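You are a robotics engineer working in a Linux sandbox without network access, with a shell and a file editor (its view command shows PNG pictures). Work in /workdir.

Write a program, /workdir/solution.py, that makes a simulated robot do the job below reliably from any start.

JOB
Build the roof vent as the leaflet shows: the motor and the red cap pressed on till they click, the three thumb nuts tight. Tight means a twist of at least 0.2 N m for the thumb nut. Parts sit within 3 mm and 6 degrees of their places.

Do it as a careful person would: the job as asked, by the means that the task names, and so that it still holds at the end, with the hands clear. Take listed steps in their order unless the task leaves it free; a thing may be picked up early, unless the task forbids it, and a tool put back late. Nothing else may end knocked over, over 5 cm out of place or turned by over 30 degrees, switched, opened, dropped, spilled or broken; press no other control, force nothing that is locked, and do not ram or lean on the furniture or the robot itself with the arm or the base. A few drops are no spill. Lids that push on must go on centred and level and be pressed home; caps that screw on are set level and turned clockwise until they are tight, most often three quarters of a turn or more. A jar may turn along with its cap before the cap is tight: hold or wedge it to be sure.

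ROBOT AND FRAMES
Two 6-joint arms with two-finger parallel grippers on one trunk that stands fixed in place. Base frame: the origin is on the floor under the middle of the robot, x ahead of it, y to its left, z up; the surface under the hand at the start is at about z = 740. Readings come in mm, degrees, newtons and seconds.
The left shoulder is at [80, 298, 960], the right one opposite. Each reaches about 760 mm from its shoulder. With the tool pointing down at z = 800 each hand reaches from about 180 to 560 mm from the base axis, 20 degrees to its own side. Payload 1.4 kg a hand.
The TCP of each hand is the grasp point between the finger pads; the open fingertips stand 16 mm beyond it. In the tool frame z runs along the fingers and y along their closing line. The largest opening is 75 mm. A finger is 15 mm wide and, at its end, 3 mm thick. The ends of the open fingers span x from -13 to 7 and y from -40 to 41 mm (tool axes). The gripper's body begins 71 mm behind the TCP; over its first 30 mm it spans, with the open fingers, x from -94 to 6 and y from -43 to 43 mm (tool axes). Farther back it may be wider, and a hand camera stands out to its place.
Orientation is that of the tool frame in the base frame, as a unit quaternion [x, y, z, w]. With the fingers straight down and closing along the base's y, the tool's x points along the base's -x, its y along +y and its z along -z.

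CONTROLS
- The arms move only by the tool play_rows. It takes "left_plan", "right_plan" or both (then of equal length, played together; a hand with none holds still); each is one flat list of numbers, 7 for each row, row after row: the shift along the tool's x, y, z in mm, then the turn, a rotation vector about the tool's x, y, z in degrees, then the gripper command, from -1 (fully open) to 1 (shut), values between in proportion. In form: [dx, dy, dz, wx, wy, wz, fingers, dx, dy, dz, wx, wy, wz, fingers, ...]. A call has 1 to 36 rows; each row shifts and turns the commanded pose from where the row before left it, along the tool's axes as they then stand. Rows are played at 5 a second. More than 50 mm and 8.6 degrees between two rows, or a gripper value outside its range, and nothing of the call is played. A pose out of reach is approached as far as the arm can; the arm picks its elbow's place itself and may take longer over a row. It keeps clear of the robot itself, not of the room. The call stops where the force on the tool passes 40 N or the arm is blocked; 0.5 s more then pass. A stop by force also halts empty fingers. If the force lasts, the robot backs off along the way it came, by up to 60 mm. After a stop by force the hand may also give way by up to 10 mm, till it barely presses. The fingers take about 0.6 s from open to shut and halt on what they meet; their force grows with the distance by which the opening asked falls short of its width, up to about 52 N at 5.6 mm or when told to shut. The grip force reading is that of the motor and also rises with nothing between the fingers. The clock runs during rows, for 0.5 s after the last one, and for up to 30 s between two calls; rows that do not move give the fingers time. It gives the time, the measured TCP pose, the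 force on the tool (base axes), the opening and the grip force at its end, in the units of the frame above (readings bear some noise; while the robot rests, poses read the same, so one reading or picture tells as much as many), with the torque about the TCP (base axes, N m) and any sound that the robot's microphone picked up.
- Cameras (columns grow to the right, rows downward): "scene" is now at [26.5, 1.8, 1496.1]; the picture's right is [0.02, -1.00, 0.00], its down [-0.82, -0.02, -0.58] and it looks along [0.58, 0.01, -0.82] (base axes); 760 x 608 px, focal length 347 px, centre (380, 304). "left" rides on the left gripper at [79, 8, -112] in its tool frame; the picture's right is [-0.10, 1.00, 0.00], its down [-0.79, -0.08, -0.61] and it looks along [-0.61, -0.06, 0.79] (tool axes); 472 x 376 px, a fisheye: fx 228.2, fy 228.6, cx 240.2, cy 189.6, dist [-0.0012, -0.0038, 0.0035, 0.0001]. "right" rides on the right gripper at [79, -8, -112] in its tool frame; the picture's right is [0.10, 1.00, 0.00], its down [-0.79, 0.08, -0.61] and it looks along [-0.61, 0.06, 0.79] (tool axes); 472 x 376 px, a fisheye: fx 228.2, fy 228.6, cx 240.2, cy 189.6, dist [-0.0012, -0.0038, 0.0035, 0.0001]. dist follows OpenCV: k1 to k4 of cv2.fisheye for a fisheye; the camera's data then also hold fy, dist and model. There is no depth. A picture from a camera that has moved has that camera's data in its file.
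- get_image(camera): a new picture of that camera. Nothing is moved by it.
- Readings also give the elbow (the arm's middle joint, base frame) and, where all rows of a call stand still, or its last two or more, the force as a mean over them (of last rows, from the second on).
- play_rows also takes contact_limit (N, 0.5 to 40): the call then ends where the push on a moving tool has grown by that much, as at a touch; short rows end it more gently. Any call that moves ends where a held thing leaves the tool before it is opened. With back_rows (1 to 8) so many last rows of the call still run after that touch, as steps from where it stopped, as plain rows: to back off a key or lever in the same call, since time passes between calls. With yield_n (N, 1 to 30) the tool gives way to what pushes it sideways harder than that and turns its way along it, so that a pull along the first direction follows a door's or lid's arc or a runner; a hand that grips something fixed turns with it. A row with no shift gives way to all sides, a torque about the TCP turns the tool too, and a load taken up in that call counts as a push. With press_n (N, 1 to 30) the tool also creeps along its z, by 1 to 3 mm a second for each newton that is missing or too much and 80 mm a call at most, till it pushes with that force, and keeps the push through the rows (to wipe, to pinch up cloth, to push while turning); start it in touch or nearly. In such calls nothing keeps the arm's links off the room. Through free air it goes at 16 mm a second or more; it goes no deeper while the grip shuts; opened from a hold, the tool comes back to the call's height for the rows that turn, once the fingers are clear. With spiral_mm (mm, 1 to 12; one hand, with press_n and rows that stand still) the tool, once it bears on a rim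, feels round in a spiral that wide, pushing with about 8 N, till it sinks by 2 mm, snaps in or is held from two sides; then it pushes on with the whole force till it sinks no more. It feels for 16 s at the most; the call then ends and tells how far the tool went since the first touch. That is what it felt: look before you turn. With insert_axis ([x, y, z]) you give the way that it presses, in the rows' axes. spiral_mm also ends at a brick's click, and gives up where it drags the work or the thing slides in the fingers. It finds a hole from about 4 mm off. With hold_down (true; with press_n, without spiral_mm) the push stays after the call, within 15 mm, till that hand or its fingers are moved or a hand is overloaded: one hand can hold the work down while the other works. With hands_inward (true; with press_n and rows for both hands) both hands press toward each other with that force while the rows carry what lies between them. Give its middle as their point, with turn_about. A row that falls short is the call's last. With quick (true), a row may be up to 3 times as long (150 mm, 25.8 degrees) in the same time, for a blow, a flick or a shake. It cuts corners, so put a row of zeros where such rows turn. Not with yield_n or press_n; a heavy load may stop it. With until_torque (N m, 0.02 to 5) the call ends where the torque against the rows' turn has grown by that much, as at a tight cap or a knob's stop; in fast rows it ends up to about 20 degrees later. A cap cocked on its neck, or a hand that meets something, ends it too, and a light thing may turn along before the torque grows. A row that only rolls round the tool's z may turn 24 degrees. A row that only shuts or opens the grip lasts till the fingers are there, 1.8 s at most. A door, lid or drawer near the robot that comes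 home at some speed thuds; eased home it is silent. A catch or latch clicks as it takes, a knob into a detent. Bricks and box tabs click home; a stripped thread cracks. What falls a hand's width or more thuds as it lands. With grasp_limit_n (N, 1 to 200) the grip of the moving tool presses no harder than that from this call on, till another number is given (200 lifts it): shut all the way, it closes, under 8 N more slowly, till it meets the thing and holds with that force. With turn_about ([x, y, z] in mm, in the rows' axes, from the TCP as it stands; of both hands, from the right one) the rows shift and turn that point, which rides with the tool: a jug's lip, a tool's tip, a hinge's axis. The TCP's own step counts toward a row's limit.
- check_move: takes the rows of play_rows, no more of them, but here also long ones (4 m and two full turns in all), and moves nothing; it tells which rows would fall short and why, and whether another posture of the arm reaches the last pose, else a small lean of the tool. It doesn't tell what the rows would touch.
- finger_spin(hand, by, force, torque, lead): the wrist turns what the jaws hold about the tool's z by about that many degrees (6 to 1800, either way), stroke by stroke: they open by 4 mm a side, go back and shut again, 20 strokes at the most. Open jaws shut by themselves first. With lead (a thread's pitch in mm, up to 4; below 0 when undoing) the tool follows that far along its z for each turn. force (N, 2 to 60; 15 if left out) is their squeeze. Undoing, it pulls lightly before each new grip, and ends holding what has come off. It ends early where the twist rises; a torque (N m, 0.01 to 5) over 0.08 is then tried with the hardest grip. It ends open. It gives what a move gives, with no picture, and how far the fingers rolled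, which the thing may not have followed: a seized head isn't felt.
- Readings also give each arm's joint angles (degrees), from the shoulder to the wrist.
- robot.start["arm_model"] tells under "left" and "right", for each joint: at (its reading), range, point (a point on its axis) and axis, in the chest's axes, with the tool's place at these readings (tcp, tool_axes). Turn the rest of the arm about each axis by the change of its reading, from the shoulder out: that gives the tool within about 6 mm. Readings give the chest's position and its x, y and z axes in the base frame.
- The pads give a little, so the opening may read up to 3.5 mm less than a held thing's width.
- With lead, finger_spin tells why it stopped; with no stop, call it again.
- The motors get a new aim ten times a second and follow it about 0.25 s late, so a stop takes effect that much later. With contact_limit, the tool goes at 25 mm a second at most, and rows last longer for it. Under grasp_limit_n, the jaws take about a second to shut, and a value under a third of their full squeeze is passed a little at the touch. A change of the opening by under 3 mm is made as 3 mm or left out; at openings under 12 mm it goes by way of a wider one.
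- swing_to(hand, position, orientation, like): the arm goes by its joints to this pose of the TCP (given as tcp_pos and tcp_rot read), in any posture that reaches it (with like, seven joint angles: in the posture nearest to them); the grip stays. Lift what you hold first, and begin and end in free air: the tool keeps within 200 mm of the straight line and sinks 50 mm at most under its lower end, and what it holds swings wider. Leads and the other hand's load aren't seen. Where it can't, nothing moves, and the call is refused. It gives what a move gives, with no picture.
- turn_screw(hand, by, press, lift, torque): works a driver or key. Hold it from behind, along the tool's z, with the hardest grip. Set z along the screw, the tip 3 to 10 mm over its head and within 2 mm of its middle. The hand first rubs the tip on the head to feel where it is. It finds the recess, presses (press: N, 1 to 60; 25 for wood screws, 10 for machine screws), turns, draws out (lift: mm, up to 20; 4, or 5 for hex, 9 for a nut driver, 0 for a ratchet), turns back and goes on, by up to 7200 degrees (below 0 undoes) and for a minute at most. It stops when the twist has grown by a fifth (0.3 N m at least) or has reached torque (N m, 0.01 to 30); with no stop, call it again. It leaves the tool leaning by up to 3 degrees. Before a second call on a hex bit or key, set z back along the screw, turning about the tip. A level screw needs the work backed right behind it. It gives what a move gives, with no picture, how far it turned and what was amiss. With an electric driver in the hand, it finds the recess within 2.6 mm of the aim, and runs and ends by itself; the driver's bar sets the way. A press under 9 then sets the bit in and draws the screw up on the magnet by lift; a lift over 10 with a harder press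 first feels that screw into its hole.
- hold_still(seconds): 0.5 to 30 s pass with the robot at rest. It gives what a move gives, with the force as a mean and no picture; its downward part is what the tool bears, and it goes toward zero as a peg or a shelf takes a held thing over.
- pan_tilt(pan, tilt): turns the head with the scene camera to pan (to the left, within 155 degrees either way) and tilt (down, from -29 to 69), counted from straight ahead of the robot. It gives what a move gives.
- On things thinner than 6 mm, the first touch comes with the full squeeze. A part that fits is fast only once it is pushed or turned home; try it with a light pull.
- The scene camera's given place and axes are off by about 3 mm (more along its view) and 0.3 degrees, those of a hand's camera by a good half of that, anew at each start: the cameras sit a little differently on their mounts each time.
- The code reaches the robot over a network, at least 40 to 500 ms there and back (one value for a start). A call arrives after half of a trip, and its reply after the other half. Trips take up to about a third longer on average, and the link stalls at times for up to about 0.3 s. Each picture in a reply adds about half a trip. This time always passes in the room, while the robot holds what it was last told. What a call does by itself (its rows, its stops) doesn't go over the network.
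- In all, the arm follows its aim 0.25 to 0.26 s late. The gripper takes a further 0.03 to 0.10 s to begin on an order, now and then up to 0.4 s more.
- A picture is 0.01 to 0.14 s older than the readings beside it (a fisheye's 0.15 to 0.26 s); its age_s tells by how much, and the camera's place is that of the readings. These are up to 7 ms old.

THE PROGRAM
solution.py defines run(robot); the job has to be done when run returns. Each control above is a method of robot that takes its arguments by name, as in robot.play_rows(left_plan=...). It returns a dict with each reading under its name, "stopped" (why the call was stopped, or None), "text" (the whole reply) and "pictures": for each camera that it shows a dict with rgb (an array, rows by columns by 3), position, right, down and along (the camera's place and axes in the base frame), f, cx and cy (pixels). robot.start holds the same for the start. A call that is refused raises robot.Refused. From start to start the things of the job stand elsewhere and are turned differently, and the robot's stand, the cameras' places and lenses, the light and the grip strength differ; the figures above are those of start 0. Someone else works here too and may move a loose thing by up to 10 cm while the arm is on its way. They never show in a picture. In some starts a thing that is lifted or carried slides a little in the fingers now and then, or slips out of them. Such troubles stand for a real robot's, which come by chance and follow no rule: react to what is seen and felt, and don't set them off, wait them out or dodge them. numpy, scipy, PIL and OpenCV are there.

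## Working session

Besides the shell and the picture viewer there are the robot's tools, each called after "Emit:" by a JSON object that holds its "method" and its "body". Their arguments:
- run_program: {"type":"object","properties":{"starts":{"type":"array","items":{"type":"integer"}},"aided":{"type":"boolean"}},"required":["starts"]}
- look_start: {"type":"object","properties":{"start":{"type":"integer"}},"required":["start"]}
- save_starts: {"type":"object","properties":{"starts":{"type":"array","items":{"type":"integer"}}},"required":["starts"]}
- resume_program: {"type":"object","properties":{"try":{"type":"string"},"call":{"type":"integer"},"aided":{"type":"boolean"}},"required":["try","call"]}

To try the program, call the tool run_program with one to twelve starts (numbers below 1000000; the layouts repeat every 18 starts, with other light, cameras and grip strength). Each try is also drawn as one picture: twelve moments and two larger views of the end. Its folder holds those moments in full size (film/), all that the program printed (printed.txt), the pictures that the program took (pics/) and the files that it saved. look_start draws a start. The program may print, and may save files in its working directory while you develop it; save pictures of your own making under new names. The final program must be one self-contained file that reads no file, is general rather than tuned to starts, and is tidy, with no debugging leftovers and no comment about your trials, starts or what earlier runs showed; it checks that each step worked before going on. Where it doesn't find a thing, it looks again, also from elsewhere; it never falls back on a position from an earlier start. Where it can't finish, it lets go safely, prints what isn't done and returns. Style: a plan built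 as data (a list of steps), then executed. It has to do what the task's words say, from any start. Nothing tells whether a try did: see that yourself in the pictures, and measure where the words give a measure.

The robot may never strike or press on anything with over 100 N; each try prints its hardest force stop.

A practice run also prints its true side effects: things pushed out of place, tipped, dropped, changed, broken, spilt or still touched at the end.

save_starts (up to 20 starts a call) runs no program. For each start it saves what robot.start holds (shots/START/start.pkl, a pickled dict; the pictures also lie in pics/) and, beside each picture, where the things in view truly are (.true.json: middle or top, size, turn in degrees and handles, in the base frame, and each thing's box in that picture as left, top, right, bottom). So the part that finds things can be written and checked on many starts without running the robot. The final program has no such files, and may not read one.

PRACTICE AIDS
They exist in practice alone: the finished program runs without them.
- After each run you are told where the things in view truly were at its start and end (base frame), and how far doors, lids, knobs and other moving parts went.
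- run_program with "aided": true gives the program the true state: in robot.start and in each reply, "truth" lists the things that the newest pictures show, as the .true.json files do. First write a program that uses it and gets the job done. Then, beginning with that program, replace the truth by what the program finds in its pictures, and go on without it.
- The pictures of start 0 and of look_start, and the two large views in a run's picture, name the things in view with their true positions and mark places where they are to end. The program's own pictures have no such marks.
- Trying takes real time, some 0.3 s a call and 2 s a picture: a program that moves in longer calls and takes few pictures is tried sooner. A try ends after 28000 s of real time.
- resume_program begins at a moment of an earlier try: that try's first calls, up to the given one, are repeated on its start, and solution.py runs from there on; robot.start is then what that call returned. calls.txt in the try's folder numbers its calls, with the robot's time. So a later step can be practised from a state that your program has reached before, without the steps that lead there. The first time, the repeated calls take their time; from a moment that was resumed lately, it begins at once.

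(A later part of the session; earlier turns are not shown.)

```bash
cd /workdir; cat src/f_bench.py
```

```text
# ---------------------------------------------------------------- what is known of the bench

LOOSE = (4, 4, 0, 0, 0, 3)
STANDING = (.7, .7, .3, .5, .5, 0)
GIVE = (1, 1, 2.5, .5, .5, .5)
WHOLE_TABLE = grid((160, 160), (480, 160), 0) + [590, 0, TABLE]
ROUGH_POSTURES = [EYE3, *[tipped(az, 90) for az in range(0, 360, 24)]]
VIEWPOINTS = (-30, 35, 70, 190), (-60, 50, 110, 165), (-5, 45, 60, 165)    # of the vent: heading, lean, distance, height
ELBOW_ROOM = 75
STAND = 165, 900    # the robot's stand ends at this x and this height
OPEN_HAND = cKDTree(hand_points(75))


class Bench:
    """The things on the table and the two arms: finds, measures and gets about."""

    def __init__(self, robot):
        self.robot = robot
        self.arms = []
        self.arms += [Arm(robot, name, self.arms) for name in ('left', 'right')]
        self.left, self.right = self.arms
        self.vent, self.board = Node(VENT.shape, kind=VENT), Node(BOARD.shape, kind=BOARD)
        self.parts = {name: Node(kind.shape, at, parent=self.board, kind=kind) for name, (kind, at) in ON_BOARD.items()}
        self.parts |= {name: Node(kind.shape, kind=kind) for name, kind in ON_TABLE.items()}
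        self.head = Camera()
        self.decoys = []        # places where something else was taken for a lost part

    def things(self):
        return [self.vent, self.board, *self.parts.values()]

    def loose(self):
        """The things that stand on the table by themselves."""
        return [thing for thing in self.things()[1:] if thing.parent is None]

    def scene(self):
        return self.things() + [node for arm in self.arms for node in (arm.hand, *arm.fingers)]

    def riders(self, thing):
        return [other for other in self.things() if other.rides_on(thing)]

    def other(self, arm):
        return self.right if arm is self.left else self.left

    def hidden(self, part, eye):
        """What share of a standing part's top the other parts hide from this place."""
        X = part.world(ring(part.kind.radius, part.kind.height))
        return np.any([other.shape.hides(other.local(X), other.local(eye), -1, 2) for other in self.parts.values()
                       if other is not part], 0).mean()

    # ---- getting about

    def clearance(self, p, R, gap, ignore=()):
        """How far a hand at this pose keeps from the table, the robot's stand and the things."""
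        X = hand_points(gap) @ R.T + p
        near = [thing for thing in self.things() if thing not in ignore and norm((thing.pose()[0] - p)[:2]) < thing.kind.radius + 220]
        return min([X[:, 2].min() - TABLE, (X[:, ::2] - STAND).max(1).min()] + [thing.shape.distance(thing.local(X)) for thing in near])

    def aloft(self, arm, p, R):
        """Joint angles for a pose raised till the hand and its load pass over everything; it leans more if it must."""
        load = [] if arm.held is None else [arm.held.shape.vertices @ arm.held.R.T + arm.held.p]
        X = np.vstack([hand_points(75), *load])
        cruise = max(thing.pose()[0][2] + thing.kind.height for thing in self.riders(self.vent)) + 28
        for spare, extra in itertools.product((SPARE, -99), range(0, 40, 3)):
            turned = R @ rot([0, -extra, 0])
            pose = np.r_[p[:2], max(p[2], cruise - (X @ turned[2]).min())], turned
            if arm.room(*pose) > 3 and arm.spare(*pose) > spare:
                return arm.solve(*pose)
        raise Trouble(f'the {arm.name} arm cannot reach there')

    def route(self, arm, p, R):
        """Joint waypoints up, across and down to a pose; the arm swings where it is least stretched."""
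        if norm((p - arm.hand.p)[:2]) < 25 and norm(rotvec(R @ arm.hand.R.T)) < 12:
            return arm.line(p, R)
        up, over = self.aloft(arm, *arm.hand.pose()), self.aloft(arm, p, R)
        shares = [.2, *[.7] * 5] if over[2] > up[2] else [.8, *[.3] * 5]
        return arm.line(*arm.pose(up)) + [up + shares * (over - up), over] + arm.line(p, R, arm.pose(over))

    def crowded(self, arm, route):
        """Whether this route takes the hand too near the other one."""
        gaps = [self.apart(arm.pose(q), self.other(arm).hand.pose()) for q in arm.course(route, 30)]
        return min(gaps) < min(gaps[0] - 5, ELBOW_ROOM - 10)

    def travel(self, arm, p, R, opening=None):
        """Takes a hand to a pose; the other hand, if idle and in the way, is parked first."""
        route, other = self.route(arm, p, R), self.other(arm)
        if other.held is None and norm(p - self.berth(arm)) > 1 and self.crowded(arm, route):
            self.park(other)
        arm.move(route, opening=opening)

    @staticmethod
    def apart(one, other):
        """How far apart two hands at these poses are, up to 100 mm."""
        X = (hand_points(75) @ one[1].T + one[0] - other[0]) @ other[1]
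        return min(OPEN_HAND.query(X, distance_upper_bound=100)[0].min(), 100)

    @staticmethod
    def berth(arm):
        return np.array([240, 450 * arm.side, 1000])

    def park(self, arm):
        if norm(self.berth(arm) - arm.hand.p) > 30:
            self.travel(arm, self.berth(arm), leaning(20 * arm.side, 12))

    # ---- finding things

    def lookouts(self):
        """Views of the whole table: from the head, with the arms out of the way, and then from each hand."""
        for arm in self.arms:
            self.park(arm)
        for pan, tilt in ((5, 52), (20, 44)):
            self.robot.pan_tilt(pan=pan, tilt=tilt)
            picture = self.robot.get_image(camera='scene')['pictures']['scene']
            self.head.put(picture['position'], axes_of(picture))
            yield View(picture, self.head)
        for arm in self.arms:
            self.travel(arm, np.array([520, 240 * arm.side, 1000]), leaning(0, 20), 75)
            yield arm.picture()
            self.park(arm)

    def rank(self, view, thing, starts, reach, step, blur):
        """Tries the thing round each start (place, yaw); gives the best (score, place, yaw) of each, best first."""
        bodies, shifts, hits = self.riders(thing) or [thing], grid((reach, step), (reach, step), 0, 0, 0, 0), []
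        scene = bodies + [finger for arm in self.arms if view.node is arm.camera for finger in arm.fingers]
        for p, yaw in starts:
            thing.p, thing.R = p, rot_z(yaw)
            free = abs(self.vent.local(p + shifts[:, :3])[:, :2]).max(1) > (0 if thing is self.vent else 110)
            scores = np.where(free, sweep(view, bodies, scene, p, shifts, blur, 2 * blur), -1)
            hits.append((scores.max(), p + shifts[scores.argmax(), :3], yaw))
        return sorted(hits, key=lambda hit: -hit[0])

    def locate(self, view, thing, centres):
        """Sets the thing to its likeliest place within 80 mm of the centres, and tells how well that is borne out.

        The board looks much like the table, so it is found by way of a nut that stands on it.
        """
        period = thing.kind.period or 1
        if thing is self.board:
            spots = [nut.p for nut in self.riders(thing) if nut.kind is NUT]
            seeds = self.rank(view, Node(NUT.shape), [(centre + BOARD.height * UP, 0) for centre in centres], 80, 5, 1.5)[:2]
            starts = [(p - rot_z(yaw) @ spot, yaw) for _, p, _ in seeds for spot in spots for yaw in range(0, 360, 8)]
            starts.append((np.r_[thing.p[:2], TABLE], heading(thing.R[:, 0])))
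        else:
            seeds = self.rank(view, thing, itertools.product(centres, (-16, 0, 16) if period > 1 else (0,)), 80, 8, 2.5)[:3]
            starts = [(p, yaw) for _, p, _ in seeds for yaw in np.arange(-(period // 2), period / 2, 4)]
        best = self.rank(view, thing, starts, 8, 2.5, 1.5)[:3]
        score, thing.p, yaw = self.rank(view, thing, [(p, yaw + turn) for _, p, yaw in best for turn in (-4, -2, 0, 2, 4)], 6, 1.5, 1)[0]
        thing.R = rot_z(yaw)
        Fit([view], self.riders(thing), self.riders(thing), {thing: LOOSE}, (2, 1.5))
        if thing is self.vent:
            view.balance(thing.world(ring(88, FLANGE)))
        return score

    def ground(self, X):
        """The height of the table, or of the board, under these points."""
        return TABLE + BOARD.height * (abs(self.board.local(X)[..., :2]) < [103, 52]).all(-1)

    def shuffle(self, views, part, R, X, blur):
        """Scores a part with these axes at each of the places X of its middle."""
        middle = X.mean(0)
        part.p, part.R = middle - R @ part.kind.middle, R
        return sum(sweep(view, [part], [part], middle, np.c_[X - middle, 0 * X], blur, 2 * blur) for view in views) / len(views)

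    def glimpse(self, view, part, centres):
        """Like locate, but roughly, for a part that may have fallen over. The leaflet behind the vent is no place for it."""
        eye, hits = view.node.pose()[0], [(-1, part.world(part.kind.middle), part.R)]
        for centre in centres:
            X = centre + grid((80, 3), (80, 3), 0)
            X[:, 2] = self.ground(X) + min(part.kind.radius, part.kind.height / 2)
            ahead, aside = abs(self.vent.local(X)[:, :2]).T
            free = (np.maximum(ahead, aside) > 110) & ((X[:, 0] < self.vent.p[0] + 140) | (aside > 270))
            for other in self.things():
                if other is not part:
                    free &= ~other.shape.hides(other.local(X), other.local(eye), -1, 5 * other.kind.tumbles)
            for decoy in self.decoys:
                free &= norm((X - decoy)[:, :2], axis=1) > 20
            for R in ROUGH_POSTURES if free.any() else ():
                Y = X[free] + (R is EYE3) * max(part.kind.height / 2 - part.kind.radius, 0) * UP
                scores = self.shuffle([view], part, R, Y, 1)
                hits.append((scores.max(), Y[scores.argmax()], R))
        score, middle, part.R = max(hits, key=lambda hit: hit[0])
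        part.p = middle - part.R @ part.kind.middle
        return score

    def find(self, things, *areas):
        """Finds these things in these areas or anywhere on the table, from one lookout after another."""
        for view in self.lookouts():
            for centres in (*areas, WHOLE_TABLE):
                things = [thing for thing in things
                          if (self.glimpse if thing.kind.tumbles else self.locate)(view, thing, centres) < .5 * thing.kind.clarity]
                if not things:
                    return
        raise Lost(f'the {things[0].kind.name} is nowhere to be seen')

    def search(self, part):
        """Finds a lost part again: on the board, which may have been moved, or by itself."""
        around = lambda thing: box((-70, 70), (-70, 70), (TABLE,)) + thing.pose()[0] * [1, 1, 0]
        place = part.p if part.parent is self.board else None
        if place is not None:
            self.find([self.board], around(self.board))
        part.attach(None)
        self.find([part], around(part))
        if place is not None and norm((self.board.local(part.p) - place)[:2]) < 10:
            part.parent, part.p, part.R = self.board, place, EYE3

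    # ---- measuring with the hand cameras

    def measure(self, views, free, guesses=({},), touching=None, reaches=(6, 4, 2.5, 1.5, 1.5)):
        """Fits the hands that took these views, and the free things, to them and to the vent.

        A guess gives nodes the poses to start from; a later guess counts only if it fits clearly
        better than the first. What a touching hand shows is not learnt: the arm gives under load.
        """
        arms = [arm for arm in self.arms if any(view.node is arm.camera for view in views)]
        bodies = [thing for thing in self.things() if any(thing.rides_on(node) for node in (self.vent, *free))]
        bodies += [finger for arm in arms if arm.held is not None for finger in arm.fingers]
        origins = {arm.hand: arm.pose(arm.q) for arm in arms if arm is not touching}
        free = free | {arm.hand: np.hstack([arm.doubt(), np.diag(GIVE)]) if arm is touching else arm.doubt() for arm in arms}
        first = {node: (node.p, node.R) for node in free}

        def attempt(guess, reaches):
            for node, pose in (first | guess).items():
                node.p, node.R = pose
            return Fit(views, bodies, self.scene(), free, reaches, origins)

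        fits = [attempt(guess, reaches) for guess in guesses]
        if fits[0].count[self.vent] > 60 and max(fit.share[self.vent] for fit in fits) < .75:
            fits.append(attempt({}, (14, 10, 8, *reaches)))
        fit = max(fits, key=lambda fit: fit.merit + 4 * (fit is fits[0]))
        for node, pose in fit.poses.items():
            node.p, node.R = pose
        for arm in arms:
            if arm is not touching:
                arm.learn(fit.spread[arm.hand])
        return fit

    def overlook(self, arm, az, lean, distance, height):
        """Takes a hand to a viewpoint of the vent; the right hand's is the mirror image of the left one's."""
        self.travel(arm, self.vent.p - distance * flat(az * arm.side) + height * UP, leaning(az * arm.side, lean))

    def calibrate(self, arm):
        """Learns where the camera sits on the hand, and where the hand truly is, from views of the vent."""
        for k, viewpoint in enumerate(VIEWPOINTS):
            self.overlook(arm, *viewpoint)
            view = arm.picture()
            if k == 0:
                Fit([view], arm.fingers, [arm.hand, *arm.fingers], {arm.camera: (2, 2, 2, .15, .15, .15)}, (8, 6, 4, 3, 2, 1.5))
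                for blur, reach, step in ((3.5, 8, 1), (2, 1.5, .5)):
                    eye, axes = arm.camera.pose()
                    guesses = grid(0, 0, 0, (reach, step), (reach, step), (min(reach, 6), 2 * step))
                    guesses[:, 3:] = guesses[:, 3:] @ axes.T
                    turn = rot(-guesses[sweep(view, self.things(), self.scene(), eye, guesses, blur, 9).argmax(), 3:])
                    arm.hand.put(eye + turn @ (arm.hand.p - eye), turn @ arm.hand.R)
            if self.measure([view], {}, reaches=(8, 6, 4, 3, 2, 1.5, 1.5)).share[self.vent] < .5:
                raise Trouble(f'the {arm.name} camera does not find the vent')
            if k == 0:
                view.balance(self.vent.world(ring(88, FLANGE)))

    def prepare(self):
        self.find([self.vent, *self.loose()])
        self.calibrate(self.right)
        self.park(self.right)
        self.calibrate(self.left)

    def find_holes(self, views, dome):
        """Sets the dome's turn by its holes, which are dark spots on a circle; tells whether they showed."""
        turns, darkness = np.arange(0, 360, .25), 0
        X = dome.world([[STUD_CIRCLE * flat(turn + beside) + DOME_BRIM * UP for turn in turns] for beside in (0, -4.5, 4.5)])
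        for view in views:
            uv, eye = view.pixels(X), view.node.pose()[0]
            seen = view.shows(uv).ravel()
            for other in self.scene():
                seen &= ~other.shape.hides(other.local(X.reshape(-1, 3) + 3 * UP), other.local(eye), -1, 2 * (other is not dome))
            spot, *sides = np.log(sample(cv2.GaussianBlur(view.image, (0, 0), .7).sum(2) + 10, uv))
            darkness += (seen.reshape(3, -1).all(0) * (np.min(sides, 0) - spot)).clip(0, .5).reshape(3, -1).sum(0)
        darkness = gaussian_filter1d(darkness, 4, mode='wrap')
        if darkness.max() > .55:
            dome.R = dome.R @ rot_z(wrap(turns[darkness.argmax()], STUD_SPACING))
        return darkness.max() > .55

    def spot(self, arm, part, reach, least):
        """Measures a part that stands under the hand, within reach of its place; it is lost if too little of it shows."""
        view, thing = arm.picture(), self.board if part.parent is self.board else part
        free, guesses = {part: STANDING}, [{}]
        if thing.parent is None:
            pose, yaw = thing.pose(), heading(thing.R[:, 0])
            _, p, _ = self.rank(view, thing, [(thing.p, yaw)], reach, 2.5, 2)[0]
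            turns = range(-6, 7, 2) if thing is self.board else grid((thing.kind.period / 2, 2))[:, 0]
            _, p, yaw = self.rank(view, thing, [(p, yaw + turn) for turn in turns], 3, 1.5, 1.2)[0]
            thing.p, thing.R = pose
            free[thing], guesses = LOOSE, [{}, {thing: (p, rot_z(yaw))}]
        fit = self.measure([view], free, guesses)
        witness = part if fit.count[part] >= 8 else thing
        if fit.share[witness] < least * witness.kind.clarity:
            raise Lost(f'the {part.kind.name} is not where it was')
        if part.kind is DOME:
            self.find_holes([view], part)
```

```bash
cd /workdir; cat src/g_skills.py src/h_plan.py
```

```text
# ---------------------------------------------------------------- handling the parts

PITCH = 1.0
TIGHT, FIRM = .22, .4   # N m


@dataclass
class Grip:
    """How a hand stands to an upright part: its heading and lean, and to which side the part's axis lies."""
    az: float
    lean: float
    side: int = 1

    def pose(self, kind, foot):
        offset = kind.grip * UP - kind.ahead * flat(self.az) - self.side * kind.aside * flat(self.az + 90)
        return foot + offset, leaning(self.az, self.lean)


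class Fitter(Bench):
    """Picks parts up, brings them to their seats and makes them fast."""

    def __init__(self, robot):
        super().__init__(robot)
        self.source = None      # where the held part was taken from, and at which heading of the hand
        self.goal = None        # the grip with which it goes to its seat
        self.gripped_axis = UP  # its axis as the jaws took it, in the tool's axes
        self.brought = False    # whether the present step's part has been at the vent
        self.tried = []         # the headings from which it has been reached for

    def place(self, step, height):
        return self.vent.world([*step.axis[:2], height])

    def offset(self, step):
        """How far the step's part is beside its axis, and the height of its foot."""
        foot = self.vent.local(self.parts[step.part].pose()[0])
        return norm(foot[:2] - step.axis[:2]), foot[2]

    def height(self, step):
        return self.offset(step)[1]

    def entered(self, step):
        aside, height = self.offset(step)
        return aside < 3.5 and height < step.mouth - step.entry

    def is_set(self, step):
        """Whether the part was let go at the vent and last seen home; for a nut, on its stud."""
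        aside, height = self.offset(step)
        if self.parts[step.part].parent is not self.vent or aside > 4:
            return False
        if step.fastening == 'snap' and not any(arm.clicked for arm in self.arms):
            return False
        return height < (step.mouth + 1 if step.fastening == 'thread' else step.seat + 3.5)

    def holder(self):
        return next((arm for arm in self.arms if arm.held is not None), None)

    # ---- choosing grips

    def merit(self, arm, part, foot, grip, rise, gap):
        """How well a grip suits a part whose foot is at this place, and up to rise above it."""
        p, R = grip.pose(part.kind, foot)
        qs = [arm.solve(p + height * UP, R) for height in (0, rise)]
        room = min(map(arm.chain.room, qs))
        if room < 3:
            return -99
        clear, stretched = self.clearance(p, R, gap, [part]), max(65 - min(q[2] for q in qs), 0)
        return min(room, 12) + 3 * min(clear, 4) + .5 * min(clear, 14) - .3 * stretched - .06 * abs(qs[0][4] - 90)

    def rate_pick(self, arm, part, grip):
        """The merit of a grip on a standing part; a clear view counts, and so does a heading that has not failed yet."""
        merit = self.merit(arm, part, part.pose()[0], grip, 40, part.kind.width + 22)
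        if merit > -20:
            p, R = grip.pose(part.kind, part.pose()[0])
            merit -= 6 * self.hidden(part, p + R @ arm.camera.p) + 3 * sum(abs(wrap(grip.az - az)) < 15 for az in self.tried)
        return merit

    def choose_stroke(self, arm, step):
        """The best stroke for turning a nut: its merit, and the grips at which it begins and ends."""
        nut, foot, strokes = self.parts[step.part], self.place(step, step.seat), [(-99, None, None)]
        natural = heading(foot - arm.chain.points[0])

        def ease(grip, spare):
            p, R = grip.pose(NUT, foot)
            room = min(arm.room(p, R), arm.room(p + 6 * UP, R), 12)
            return room / 6 if room > 3 and arm.spare(p + 6 * UP, R) > spare and self.clearance(p, R, 40, [nut]) > 1.5 else 0

        for spare, penalty in ((SPARE, 0), (-99, 10)):
            for lean in (36, 40, 44, 48, 50, 52, 53, 54, 56, 58):
                grips = [Grip(natural + turn, lean) for turn in range(48, -49, -3)]
                for fits, run in itertools.groupby([(ease(grip, spare), grip) for grip in grips], lambda rated: rated[0] > 0):
                    eases, run = zip(*run)
                    if fits and len(run) > 6:
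                        strokes.append((sum(eases) - .2 * abs(lean - 45) - penalty, run[0], run[-1]))
            if len(strokes) > 1:
                break
        return max(strokes, key=lambda stroke: stroke[0])

    def choose_grips(self, arm, step):
        """The best pair of grips with one lean: its merit, the grip at the part's place and that at its seat."""
        part, seat, options = self.parts[step.part], self.place(step, step.seat), [(-99, None, None)]
        kind, natural, leans = part.kind, heading(seat - arm.chain.points[0]), range(22, 65, 3)
        rate = lambda grip: (self.merit(arm, part, seat, grip, step.mouth - step.seat + 15, kind.width + 12), grip)
        if kind is NUT:
            stroke, first, last = self.choose_stroke(arm, step)
            if first is None:
                return options[0]
            past_knob = lambda az: min(abs(wrap(az - heading(seat - self.vent.p))), 20)
            leans, middle = [first.lean], (first.az + last.az) / 2
            start = max(np.arange(last.az + 12, first.az - 5, 2), key=lambda az: past_knob(az) - .2 * abs(az - middle - 12))
        for lean, side in itertools.product(leans, (1, -1) if kind.aside else (1,)):
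            grips = [Grip(heading(part.pose()[0] - arm.chain.points[0]) + turn, lean, side) for turn in range(-48, 49, 12)]
            picks = [(self.rate_pick(arm, part, grip), grip) for grip in grips]
            if kind is DOME:
                turn = self.misturn(part)
                pairs = [(pick, rate(Grip(natural + wrap(pick[1].az + turn - natural, STUD_SPACING), lean))) for pick in picks]
            elif kind is NUT:
                pairs = itertools.product(picks, [(min(stroke, 30), Grip(start, lean))])
            else:
                pairs = itertools.product(picks, [rate(Grip(natural + turn, lean, side)) for turn in range(-48, 49, 12)])
            options += [(min(a[0], b[0]) + .3 * max(a[0], b[0]) - .12 * abs(lean - 35), a[1], b[1]) for a, b in pairs]
        return max(options, key=lambda option: option[0])

    def best(self, choose, step, arms):
        """The arm with the best choice, and that choice; the first of the arms is taken unless it is clearly worse."""
        merit, *choice = choose(arms[0], step)
        arm = arms[0]
        if merit < 25 and len(arms) > 1:
            rival, *its_choice = choose(arms[1], step)
            if rival > merit + 8:
                arm, merit, choice = arms[1], rival, its_choice
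        if merit < -20:
            raise Trouble(f'no hand reaches both the {self.parts[step.part].kind.name} and its seat')
        return arm, *choice

    def misturn(self, dome):
        """How far the dome has to turn for its holes to meet the studs."""
        return wrap(heading(self.vent.R[:, 0]) - heading(dome.pose()[1][:, 0]), STUD_SPACING)

    # ---- picking up and letting go

    def fetch(self, step):
        part = self.parts[step.part]
        kind, on_left = part.kind, self.vent.local(part.pose()[0])[1] > -100
        arm, grip, self.goal = self.best(self.choose_grips, step, self.arms if on_left else self.arms[::-1])
        p = grip.pose(kind, part.pose()[0])[0] - 25 * flat(grip.az)
        self.travel(arm, *arm.pose(self.aloft(arm, p, leaning(grip.az, min(grip.lean, 35)))), 75)
        self.spot(arm, part, 40, .55)
        arm, grip, self.goal = self.best(self.choose_grips, step, [arm])
        self.tried.append(grip.az)
        for height, pace, opening in ((30, 25, 75), (3, 15, kind.width + 26)):
            p, R = grip.pose(kind, part.pose()[0])
            arm.go(p + height * UP, R, pace, opening=opening)
            self.spot(arm, part, 12, .3)
        arm.trim(*grip.pose(kind, part.pose()[0]), tolerance=1.5)
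        arm.jaws(0, kind.squeeze, 7)
        if not kind.pinched(arm.gap):
            arm.jaws(kind.width + 26)
            raise Lost(f'the jaws missed the {kind.name}')
        self.source = part.pose()[0], part.parent, grip.az
        part.attach(arm.hand)
        arm.held, self.gripped_axis, self.brought = part, part.R[:, 2], False
        if not kind.aside:
            part.p[1] = 0       # the jaws centre it
        arm.lift(25)
        return arm

    def release(self, arm, parent):
        part, arm.held = arm.held, None
        part.attach(parent)
        arm.jaws(part.kind.width + 12)
        if part.kind is not NUT:
            arm.lift(35, back=8)

    def put_back(self, arm):
        """Sets the held part down where it was taken from."""
        foot, parent, az = self.source
        self.travel(arm, *self.bringing(arm, foot + 12 * UP, wrap(az - facing(arm.hand.R))))
        arm.trim(*self.bringing(arm, foot + 10 * UP), arm.held.pose()[0])
        arm.lift(-12, touch=True)
        self.release(arm, parent)

    # ---- bringing a part to its seat

    def watch(self, arm, step):
        """Brings the other hand's camera to look from the side at the spot where a hand will set its part."""
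        watcher, az, target, options = self.other(arm), facing(arm.hand.R), self.place(step, step.mouth + 10), []
        poses = [self.bringing(arm, self.place(step, height)) for height in (step.seat, step.mouth, step.mouth + 25)]
        offsets = [(stud - target) * [1, 1, 0] for stud in self.vent.world(STUDS)]
        best_turn = 60 if arm.held.kind is NUT else 90
        for turn, lean, distance in itertools.product(range(48, 137, 8), (35, 45), range(130, 260, 15)):
            way = flat(az + turn * arm.side)
            p, R = target - distance * way + 75 * UP, leaning(az + turn * arm.side, lean)
            room = watcher.room(p, R)
            if room > 3:
                open_view = min([28] + [abs(np.cross(way, d)[2]) for d in offsets if d @ way < -20])
                options.append((min(room, 10) - .12 * abs(turn - best_turn) + .3 * open_view - .1 * distance + .1 * lean, p, R))
        for _, p, R in sorted(options, key=lambda option: -option[0]):
            if all(self.apart(pose, (p, R)) > ELBOW_ROOM for pose in poses) and self.clearance(p, R, 75) > 15:
                with contextlib.suppress(Trouble):
                    route = self.route(watcher, p, R)
                    if not self.crowded(watcher, route):
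                        break
        else:
            raise Trouble('the other hand finds no place to look from')
        watcher.move(route, opening=75)

    def bringing(self, arm, foot, spin=0):
        """The hand's pose that has the held part upright with its foot at this place, turned by spin."""
        p, R = arm.held.pose()
        turn = rot_z(spin) @ onto(R[:, 2])
        return foot + turn @ (arm.hand.p - p), turn @ arm.hand.R

    def sight(self, arm, touching=False):
        """Measures the held part against the vent with both hands' cameras.

        It may have slid in the fingers. Where it touches, the hand is higher than it reads, and it may be all but hidden.
        """
        part, (p, R) = arm.held, arm.hand.pose()
        views, guesses = [arm.picture(), self.other(arm).picture()], [{}]
        part.R, tall = onto(part.R[:, 2], self.gripped_axis) @ part.R, part.kind.height > 20    # a short part shows little but its height
        if touching:
            guesses += [{arm.hand: (p + give * UP, R)} for give in (3, 6)]
        else:
            slides = grid((10 * tall, 2), 0, (14, 2), 0, (15 * tall, 5), 0)
            moves = np.hstack([slides[:, :3] @ rot_z(facing(R)).T, slides[:, 3:] @ R.T])
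            scores = sum(sweep(view, [part], self.scene(), p, moves, 1.5, 5) for view in views)
            shift, turn = moves[(scores - .005 * norm(slides * [1, 1, 1, .4, .4, .4], axis=1)).argmax()].reshape(2, 3) @ R
            guesses.append({part: (rot(turn) @ part.p + shift, rot(turn) @ part.R)})
        fit = self.measure(views, {part: (1.4, .7, 1.4, *[1.2 if tall else .3] * 3)}, guesses, arm if touching else None)
        shown = fit.share[part] > .3 * part.kind.clarity
        if touching:
            return shown or fit.count[part] < 30
        if shown:
            if norm(np.cross(part.R[:, 2], self.gripped_axis)) > np.radians(4):
                self.gripped_axis = part.R[:, 2]
            if part.kind is DOME:
                self.find_holes(views, part)
        return shown

    def present(self, arm, step):
        """Carries the held part to just over its place, with the other hand looking on."""
        over = self.place(step, max(step.mouth + 18, 72))
        self.travel(arm, *self.bringing(arm, over, wrap(self.goal.az - facing(arm.hand.R))))
        self.brought = True
        self.watch(arm, step)
        if not self.sight(arm):
            raise Trouble(f'the {arm.held.kind.name} does not show in the fingers')

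    def align(self, arm, foot, tolerance=1.2):
        """Sets the held part upright with its foot at this place, looking again after each correction."""
        part, keyed = arm.held, arm.held.kind is DOME
        for _ in range(4):
            p, R = self.bringing(arm, foot, self.misturn(part) if keyed else 0)
            if norm(p - arm.hand.p) > 12 or norm(rotvec(R @ arm.hand.R.T)) > 3:
                arm.go(p + 3 * UP, R)
            arm.trim(p, R, part.pose()[0], tolerance, (1, 1, .4, .6, .6, 1.3 if keyed else .2))
            before = part.pose()[0]
            self.sight(arm)
            moved, off = (norm((part.pose()[0] - place)[:2]) for place in (before, foot))
            if moved < tolerance and off < 1.5 * tolerance and not (keyed and abs(self.misturn(part)) > 1.2):
                break

    def enter(self, arm, step):
        """Gets the held part's foot past the mouth of its place; if it will not go in, tries a little to each side."""
        for ahead, aside in ((0, 0), (0, 0), (2, 0), (-2, 0), (0, 2), (0, -2)):
            shift = rot_z(facing(arm.hand.R)) @ [ahead, aside, 0]
            self.align(arm, self.place(step, step.mouth + 3) - 3 * arm.drift() + shift)
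            arm.dip(self.height(step) - step.mouth + 3)
            arm.wiggle()
            if self.sight(arm, touching=True) and self.entered(step):
                return
            arm.lift(step.mouth + 7 - self.height(step), touch=True)
        raise Trouble(f'the {arm.held.kind.name} does not go in')

    def lower(self, arm, step):
        arm.lift(step.seat - 2 - self.height(step), touch=True)
        if self.height(step) > step.seat + 4:
            arm.wiggle(4)

    # ---- the ways of making a part fast

    def slide(self, arm, step):
        """Takes the part as far down as the fingers have room; it slides the rest of the way by itself."""
        arm.lift(step.seat + 7 - self.height(step), touch=True)

    def rest(self, arm, step):
        self.lower(arm, step)
        arm.push(4)

    def snap(self, arm, step):
        self.lower(arm, step)
        for force in (12, 17, 22):
            if not arm.clicked:
                arm.push(force)
        if not arm.clicked:
            arm.play([arm.q] * 3, touch=True, press_n=28, insert_axis=(-UP @ arm.hand.R).tolist())
        if not arm.clicked:
            raise Trouble(f'the {arm.held.kind.name} does not click')

    def thread(self, arm, step):
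        """Gives the nut the first bit of a turn, and tries with a light pull whether the thread has caught."""
        foot, (p, R) = arm.held.pose()[0], arm.hand.pose()
        angle = max(wrap(self.best(self.choose_stroke, step, [arm])[2].az - facing(R)), -25)
        turns = [rot_z(share * angle) for share in np.linspace(0, 1, 9)[1:]]
        qs = arm.course(arm.path((foot + turn @ (p - foot), turn @ R) for turn in turns), 20)
        arm.play(arm.chase(qs, 3), touch=True)
        arm.lift(16, touch=True)
        if self.height(step) > step.mouth + 4:
            raise Trouble('the nut does not catch on its stud')

    def inspect(self, step):
        """Looks with both hands' cameras whether the part is on its axis, and how high; tells whether it shows there."""
        part, views = self.parts[step.part], [arm.picture() for arm in self.arms]
        height = step.mouth - 2.5 if step.fastening == 'thread' else step.seat + .5
        part.attach(self.vent)
        part.p, part.R = np.array([*step.axis[:2], height]), onto(part.R[:, 2]) @ part.R
        span = (step.mouth - step.seat) / 2
        moves = grid(0, 0, (span + 3, 1.5), 0, 0, (part.kind.period / 2, 4)) + (step.seat + span - height) * np.eye(6)[2]
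        best = moves[sum(sweep(view, [part], self.scene(), part.pose()[0], moves, 1.3, 5) for view in views).argmax()]
        fit = self.measure(views, {part: (1, 1, 1.5, 1.5, 1.5, 2)}, [{}, {part: (part.p + best[:3], rot(best[3:]) @ part.R)}])
        return fit.share[part] > .6 * part.kind.clarity and self.offset(step)[0] < 4

    def install(self, step):
        arm = self.holder() or self.fetch(step)
        if not self.entered(step):
            self.present(arm, step)
            self.enter(arm, step)
        getattr(self, step.fastening)(arm, step)
        self.release(arm, self.vent)
        if not self.inspect(step):
            raise Lost(f'the {self.parts[step.part].kind.name} does not show at its seat')
        if not self.is_set(step):
            raise Trouble(f'the {self.parts[step.part].kind.name} is not home')

    # ---- screwing a nut down

    def round_nut(self, arm, nut, start, end, lean):
        """Joint angles that take the hand round the nut from one heading to another, a row each."""
        n = int(abs(end - start) / 7.5) + 1
        shares = np.r_[0, (np.arange(n) + .5) / n, 1]
        return np.array(arm.path(Grip(start + (end - start) * share, lean).pose(NUT, nut.pose()[0]) for share in shares))

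    def swing_round(self, arm, nut, grip):
        """Takes the open hand round the nut to a grip, and measures the nut's height from there unless the knob hides it."""
        qs = self.round_nut(arm, nut, facing(arm.hand.R), grip.az, grip.lean)
        arm.play([arm.q, *arm.chase(qs), qs[-1]], [NUT.width + 12] * (len(qs) + 3))
        self.measure([arm.picture()], {nut: (0, 0, .7, 0, 0, 0)})

    def stroke(self, arm, nut, first, last, hard, torque):
        """Turns the nut from one grip to another; tells whether the jaws kept it, and whether it held against the twist."""
        self.swing_round(arm, nut, first)
        arm.trim(*first.pose(NUT, nut.pose()[0]), tolerance=3, weights=(.8, .8, 1, .3, .3, .1), tries=3)
        forth = [arm.q, *arm.chase(self.round_nut(arm, nut, first.az, last.az, first.lean), 1)]
        stopped = arm.play(forth, [NUT.width - (6.7 if hard else 5.2)] * len(forth), touch=True, until_torque=torque)
        kept = NUT.pinched(arm.gap)
        return kept, kept and ('torque' in (stopped or '') or arm.twist > .8 * TIGHT)

    def screw_down(self, step):
        """Turns the nut, stroke by stroke, till it is down and has held against the twist time after time."""
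        nut = self.parts[step.part]
        arm, first, last = self.best(self.choose_stroke, step, sorted(self.arms, key=lambda arm: norm(arm.hand.p - nut.pose()[0])))
        self.park(self.other(arm))
        if norm(arm.hand.p - nut.pose()[0]) > 35:
            self.travel(arm, *last.pose(NUT, nut.pose()[0]), NUT.width + 12)
        nut.p, nut.R = np.array([*step.axis[:2], nut.p[2]]), EYE3
        drop, due, signs, misses, held = PITCH * (first.az - last.az) / 360, nut.p[2], 0, 0, False
        while signs < 4:
            if due < step.seat - 4:
                raise Trouble('the nut does not come tight')
            torque = FIRM if held and signs >= 2 else TIGHT
            kept, held = self.stroke(arm, nut, first, last, signs > 0 or due < step.seat - 1, torque)
            due, misses = due - drop, 0 if kept else misses + 1
            if misses > 3:
                raise Lost('the jaws do not find the nut on its stud')
            if held:
                signs += nut.p[2] < step.seat + 2.5
            elif kept and torque == TIGHT:
                signs, nut.p[2] = max(signs - .5, 0), max(nut.p[2] - drop, step.seat)
        self.swing_round(arm, nut, Grip(last.az + 12, last.lean))
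        if nut.p[2] > step.seat + 2.5:
            raise Trouble('the nut binds before it is down')
        arm.lift(25, back=6)

    # ---- whole steps

    def recover(self, step, trouble, again):
        """Gets ready for another go at a step. A part that keeps giving trouble in the fingers is set down, to be taken anew."""
        arm = self.holder()
        if arm is not None:
            if again:
                self.put_back(arm)
            return
        for arm in self.arms:
            if arm.gap < 60:
                arm.jaws(min(arm.gap + 12, 75))
        if self.brought:
            for arm in sorted(self.arms, key=lambda arm: norm(arm.hand.p - self.vent.p)):
                self.overlook(arm, *VIEWPOINTS[1])
            if self.inspect(step):
                return
        if self.brought or isinstance(trouble, Lost):
            self.search(self.parts[step.part])

    def carry_out(self, step):
        """Does a step; after a mishap it sets things right and tries again, a few times."""
        mishap, self.tried = None, []
        self.brought = self.left.clicked = self.right.clicked = False
        for attempt in range(8):
            try:
                if mishap:
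                    print(f'{step.part}: {mishap}; trying again')
                    self.recover(step, mishap, attempt % 2 == 0)
                if not self.is_set(step):
                    self.install(step)
                if step.fastening == 'thread':
                    self.screw_down(step)
                return
            except (Trouble, self.robot.Refused) as trouble:
                mishap = trouble
        raise mishap

    def withdraw(self):
        """Sets down what is still held, and takes the hands away."""
        for arm in sorted(self.arms, key=lambda arm: arm.held is not None):
            with contextlib.suppress(Trouble, self.robot.Refused):
                if arm.held is not None:
                    self.put_back(arm)
            with contextlib.suppress(Trouble, self.robot.Refused):
                if arm.held is None:
                    arm.jaws(max(arm.opening, min(arm.gap + 12, 75)))
                    self.park(arm)


# ---------------------------------------------------------------- the plan

@dataclass(eq=False)
class Step:
    """Which part goes where on the vent base, and how it is made fast. Heights are its foot's, over the table."""
    part: str
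    axis: np.ndarray
    mouth: float            # where it first meets what takes it
    seat: float             # where it is home
    fastening: str          # 'rest', 'slide', 'snap' or 'thread'
    entry: float = 3.5      # how far below the mouth it has surely gone in


def build_plan():
    middle = np.zeros(3)
    return [Step('motor', middle, HOLDER_TOP, 14.5, 'snap'),
            Step('wheel', middle, SHAFT_TOP, 61.5, 'rest'),
            Step('cap', middle, SHAFT_TOP, 85.5, 'snap'),
            Step('screen', middle, COLLAR_TOP, 55, 'rest'),
            *[Step(f'sleeve {k}', stud, STUD_TOP, 55, 'slide') for k, stud in enumerate(STUDS)],
            Step('dome', middle, STUD_TOP - 22, 85.3, 'rest'),
            *[Step(f'nut {k}', stud, STUD_TOP + 2, 110.3, 'thread', entry=1.4) for k, stud in enumerate(STUDS)]]


def run(robot):
    fitter, plan = Fitter(robot), build_plan()
    try:
        fitter.prepare()
        while plan:
            fitter.carry_out(plan[0])
            plan.pop(0)
        print('The roof vent is built.')
    except (Trouble, robot.Refused) as trouble:
        print(f'Stopped: {trouble}. Not done: {", ".join(step.part for step in plan)}.')
    fitter.withdraw()
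```

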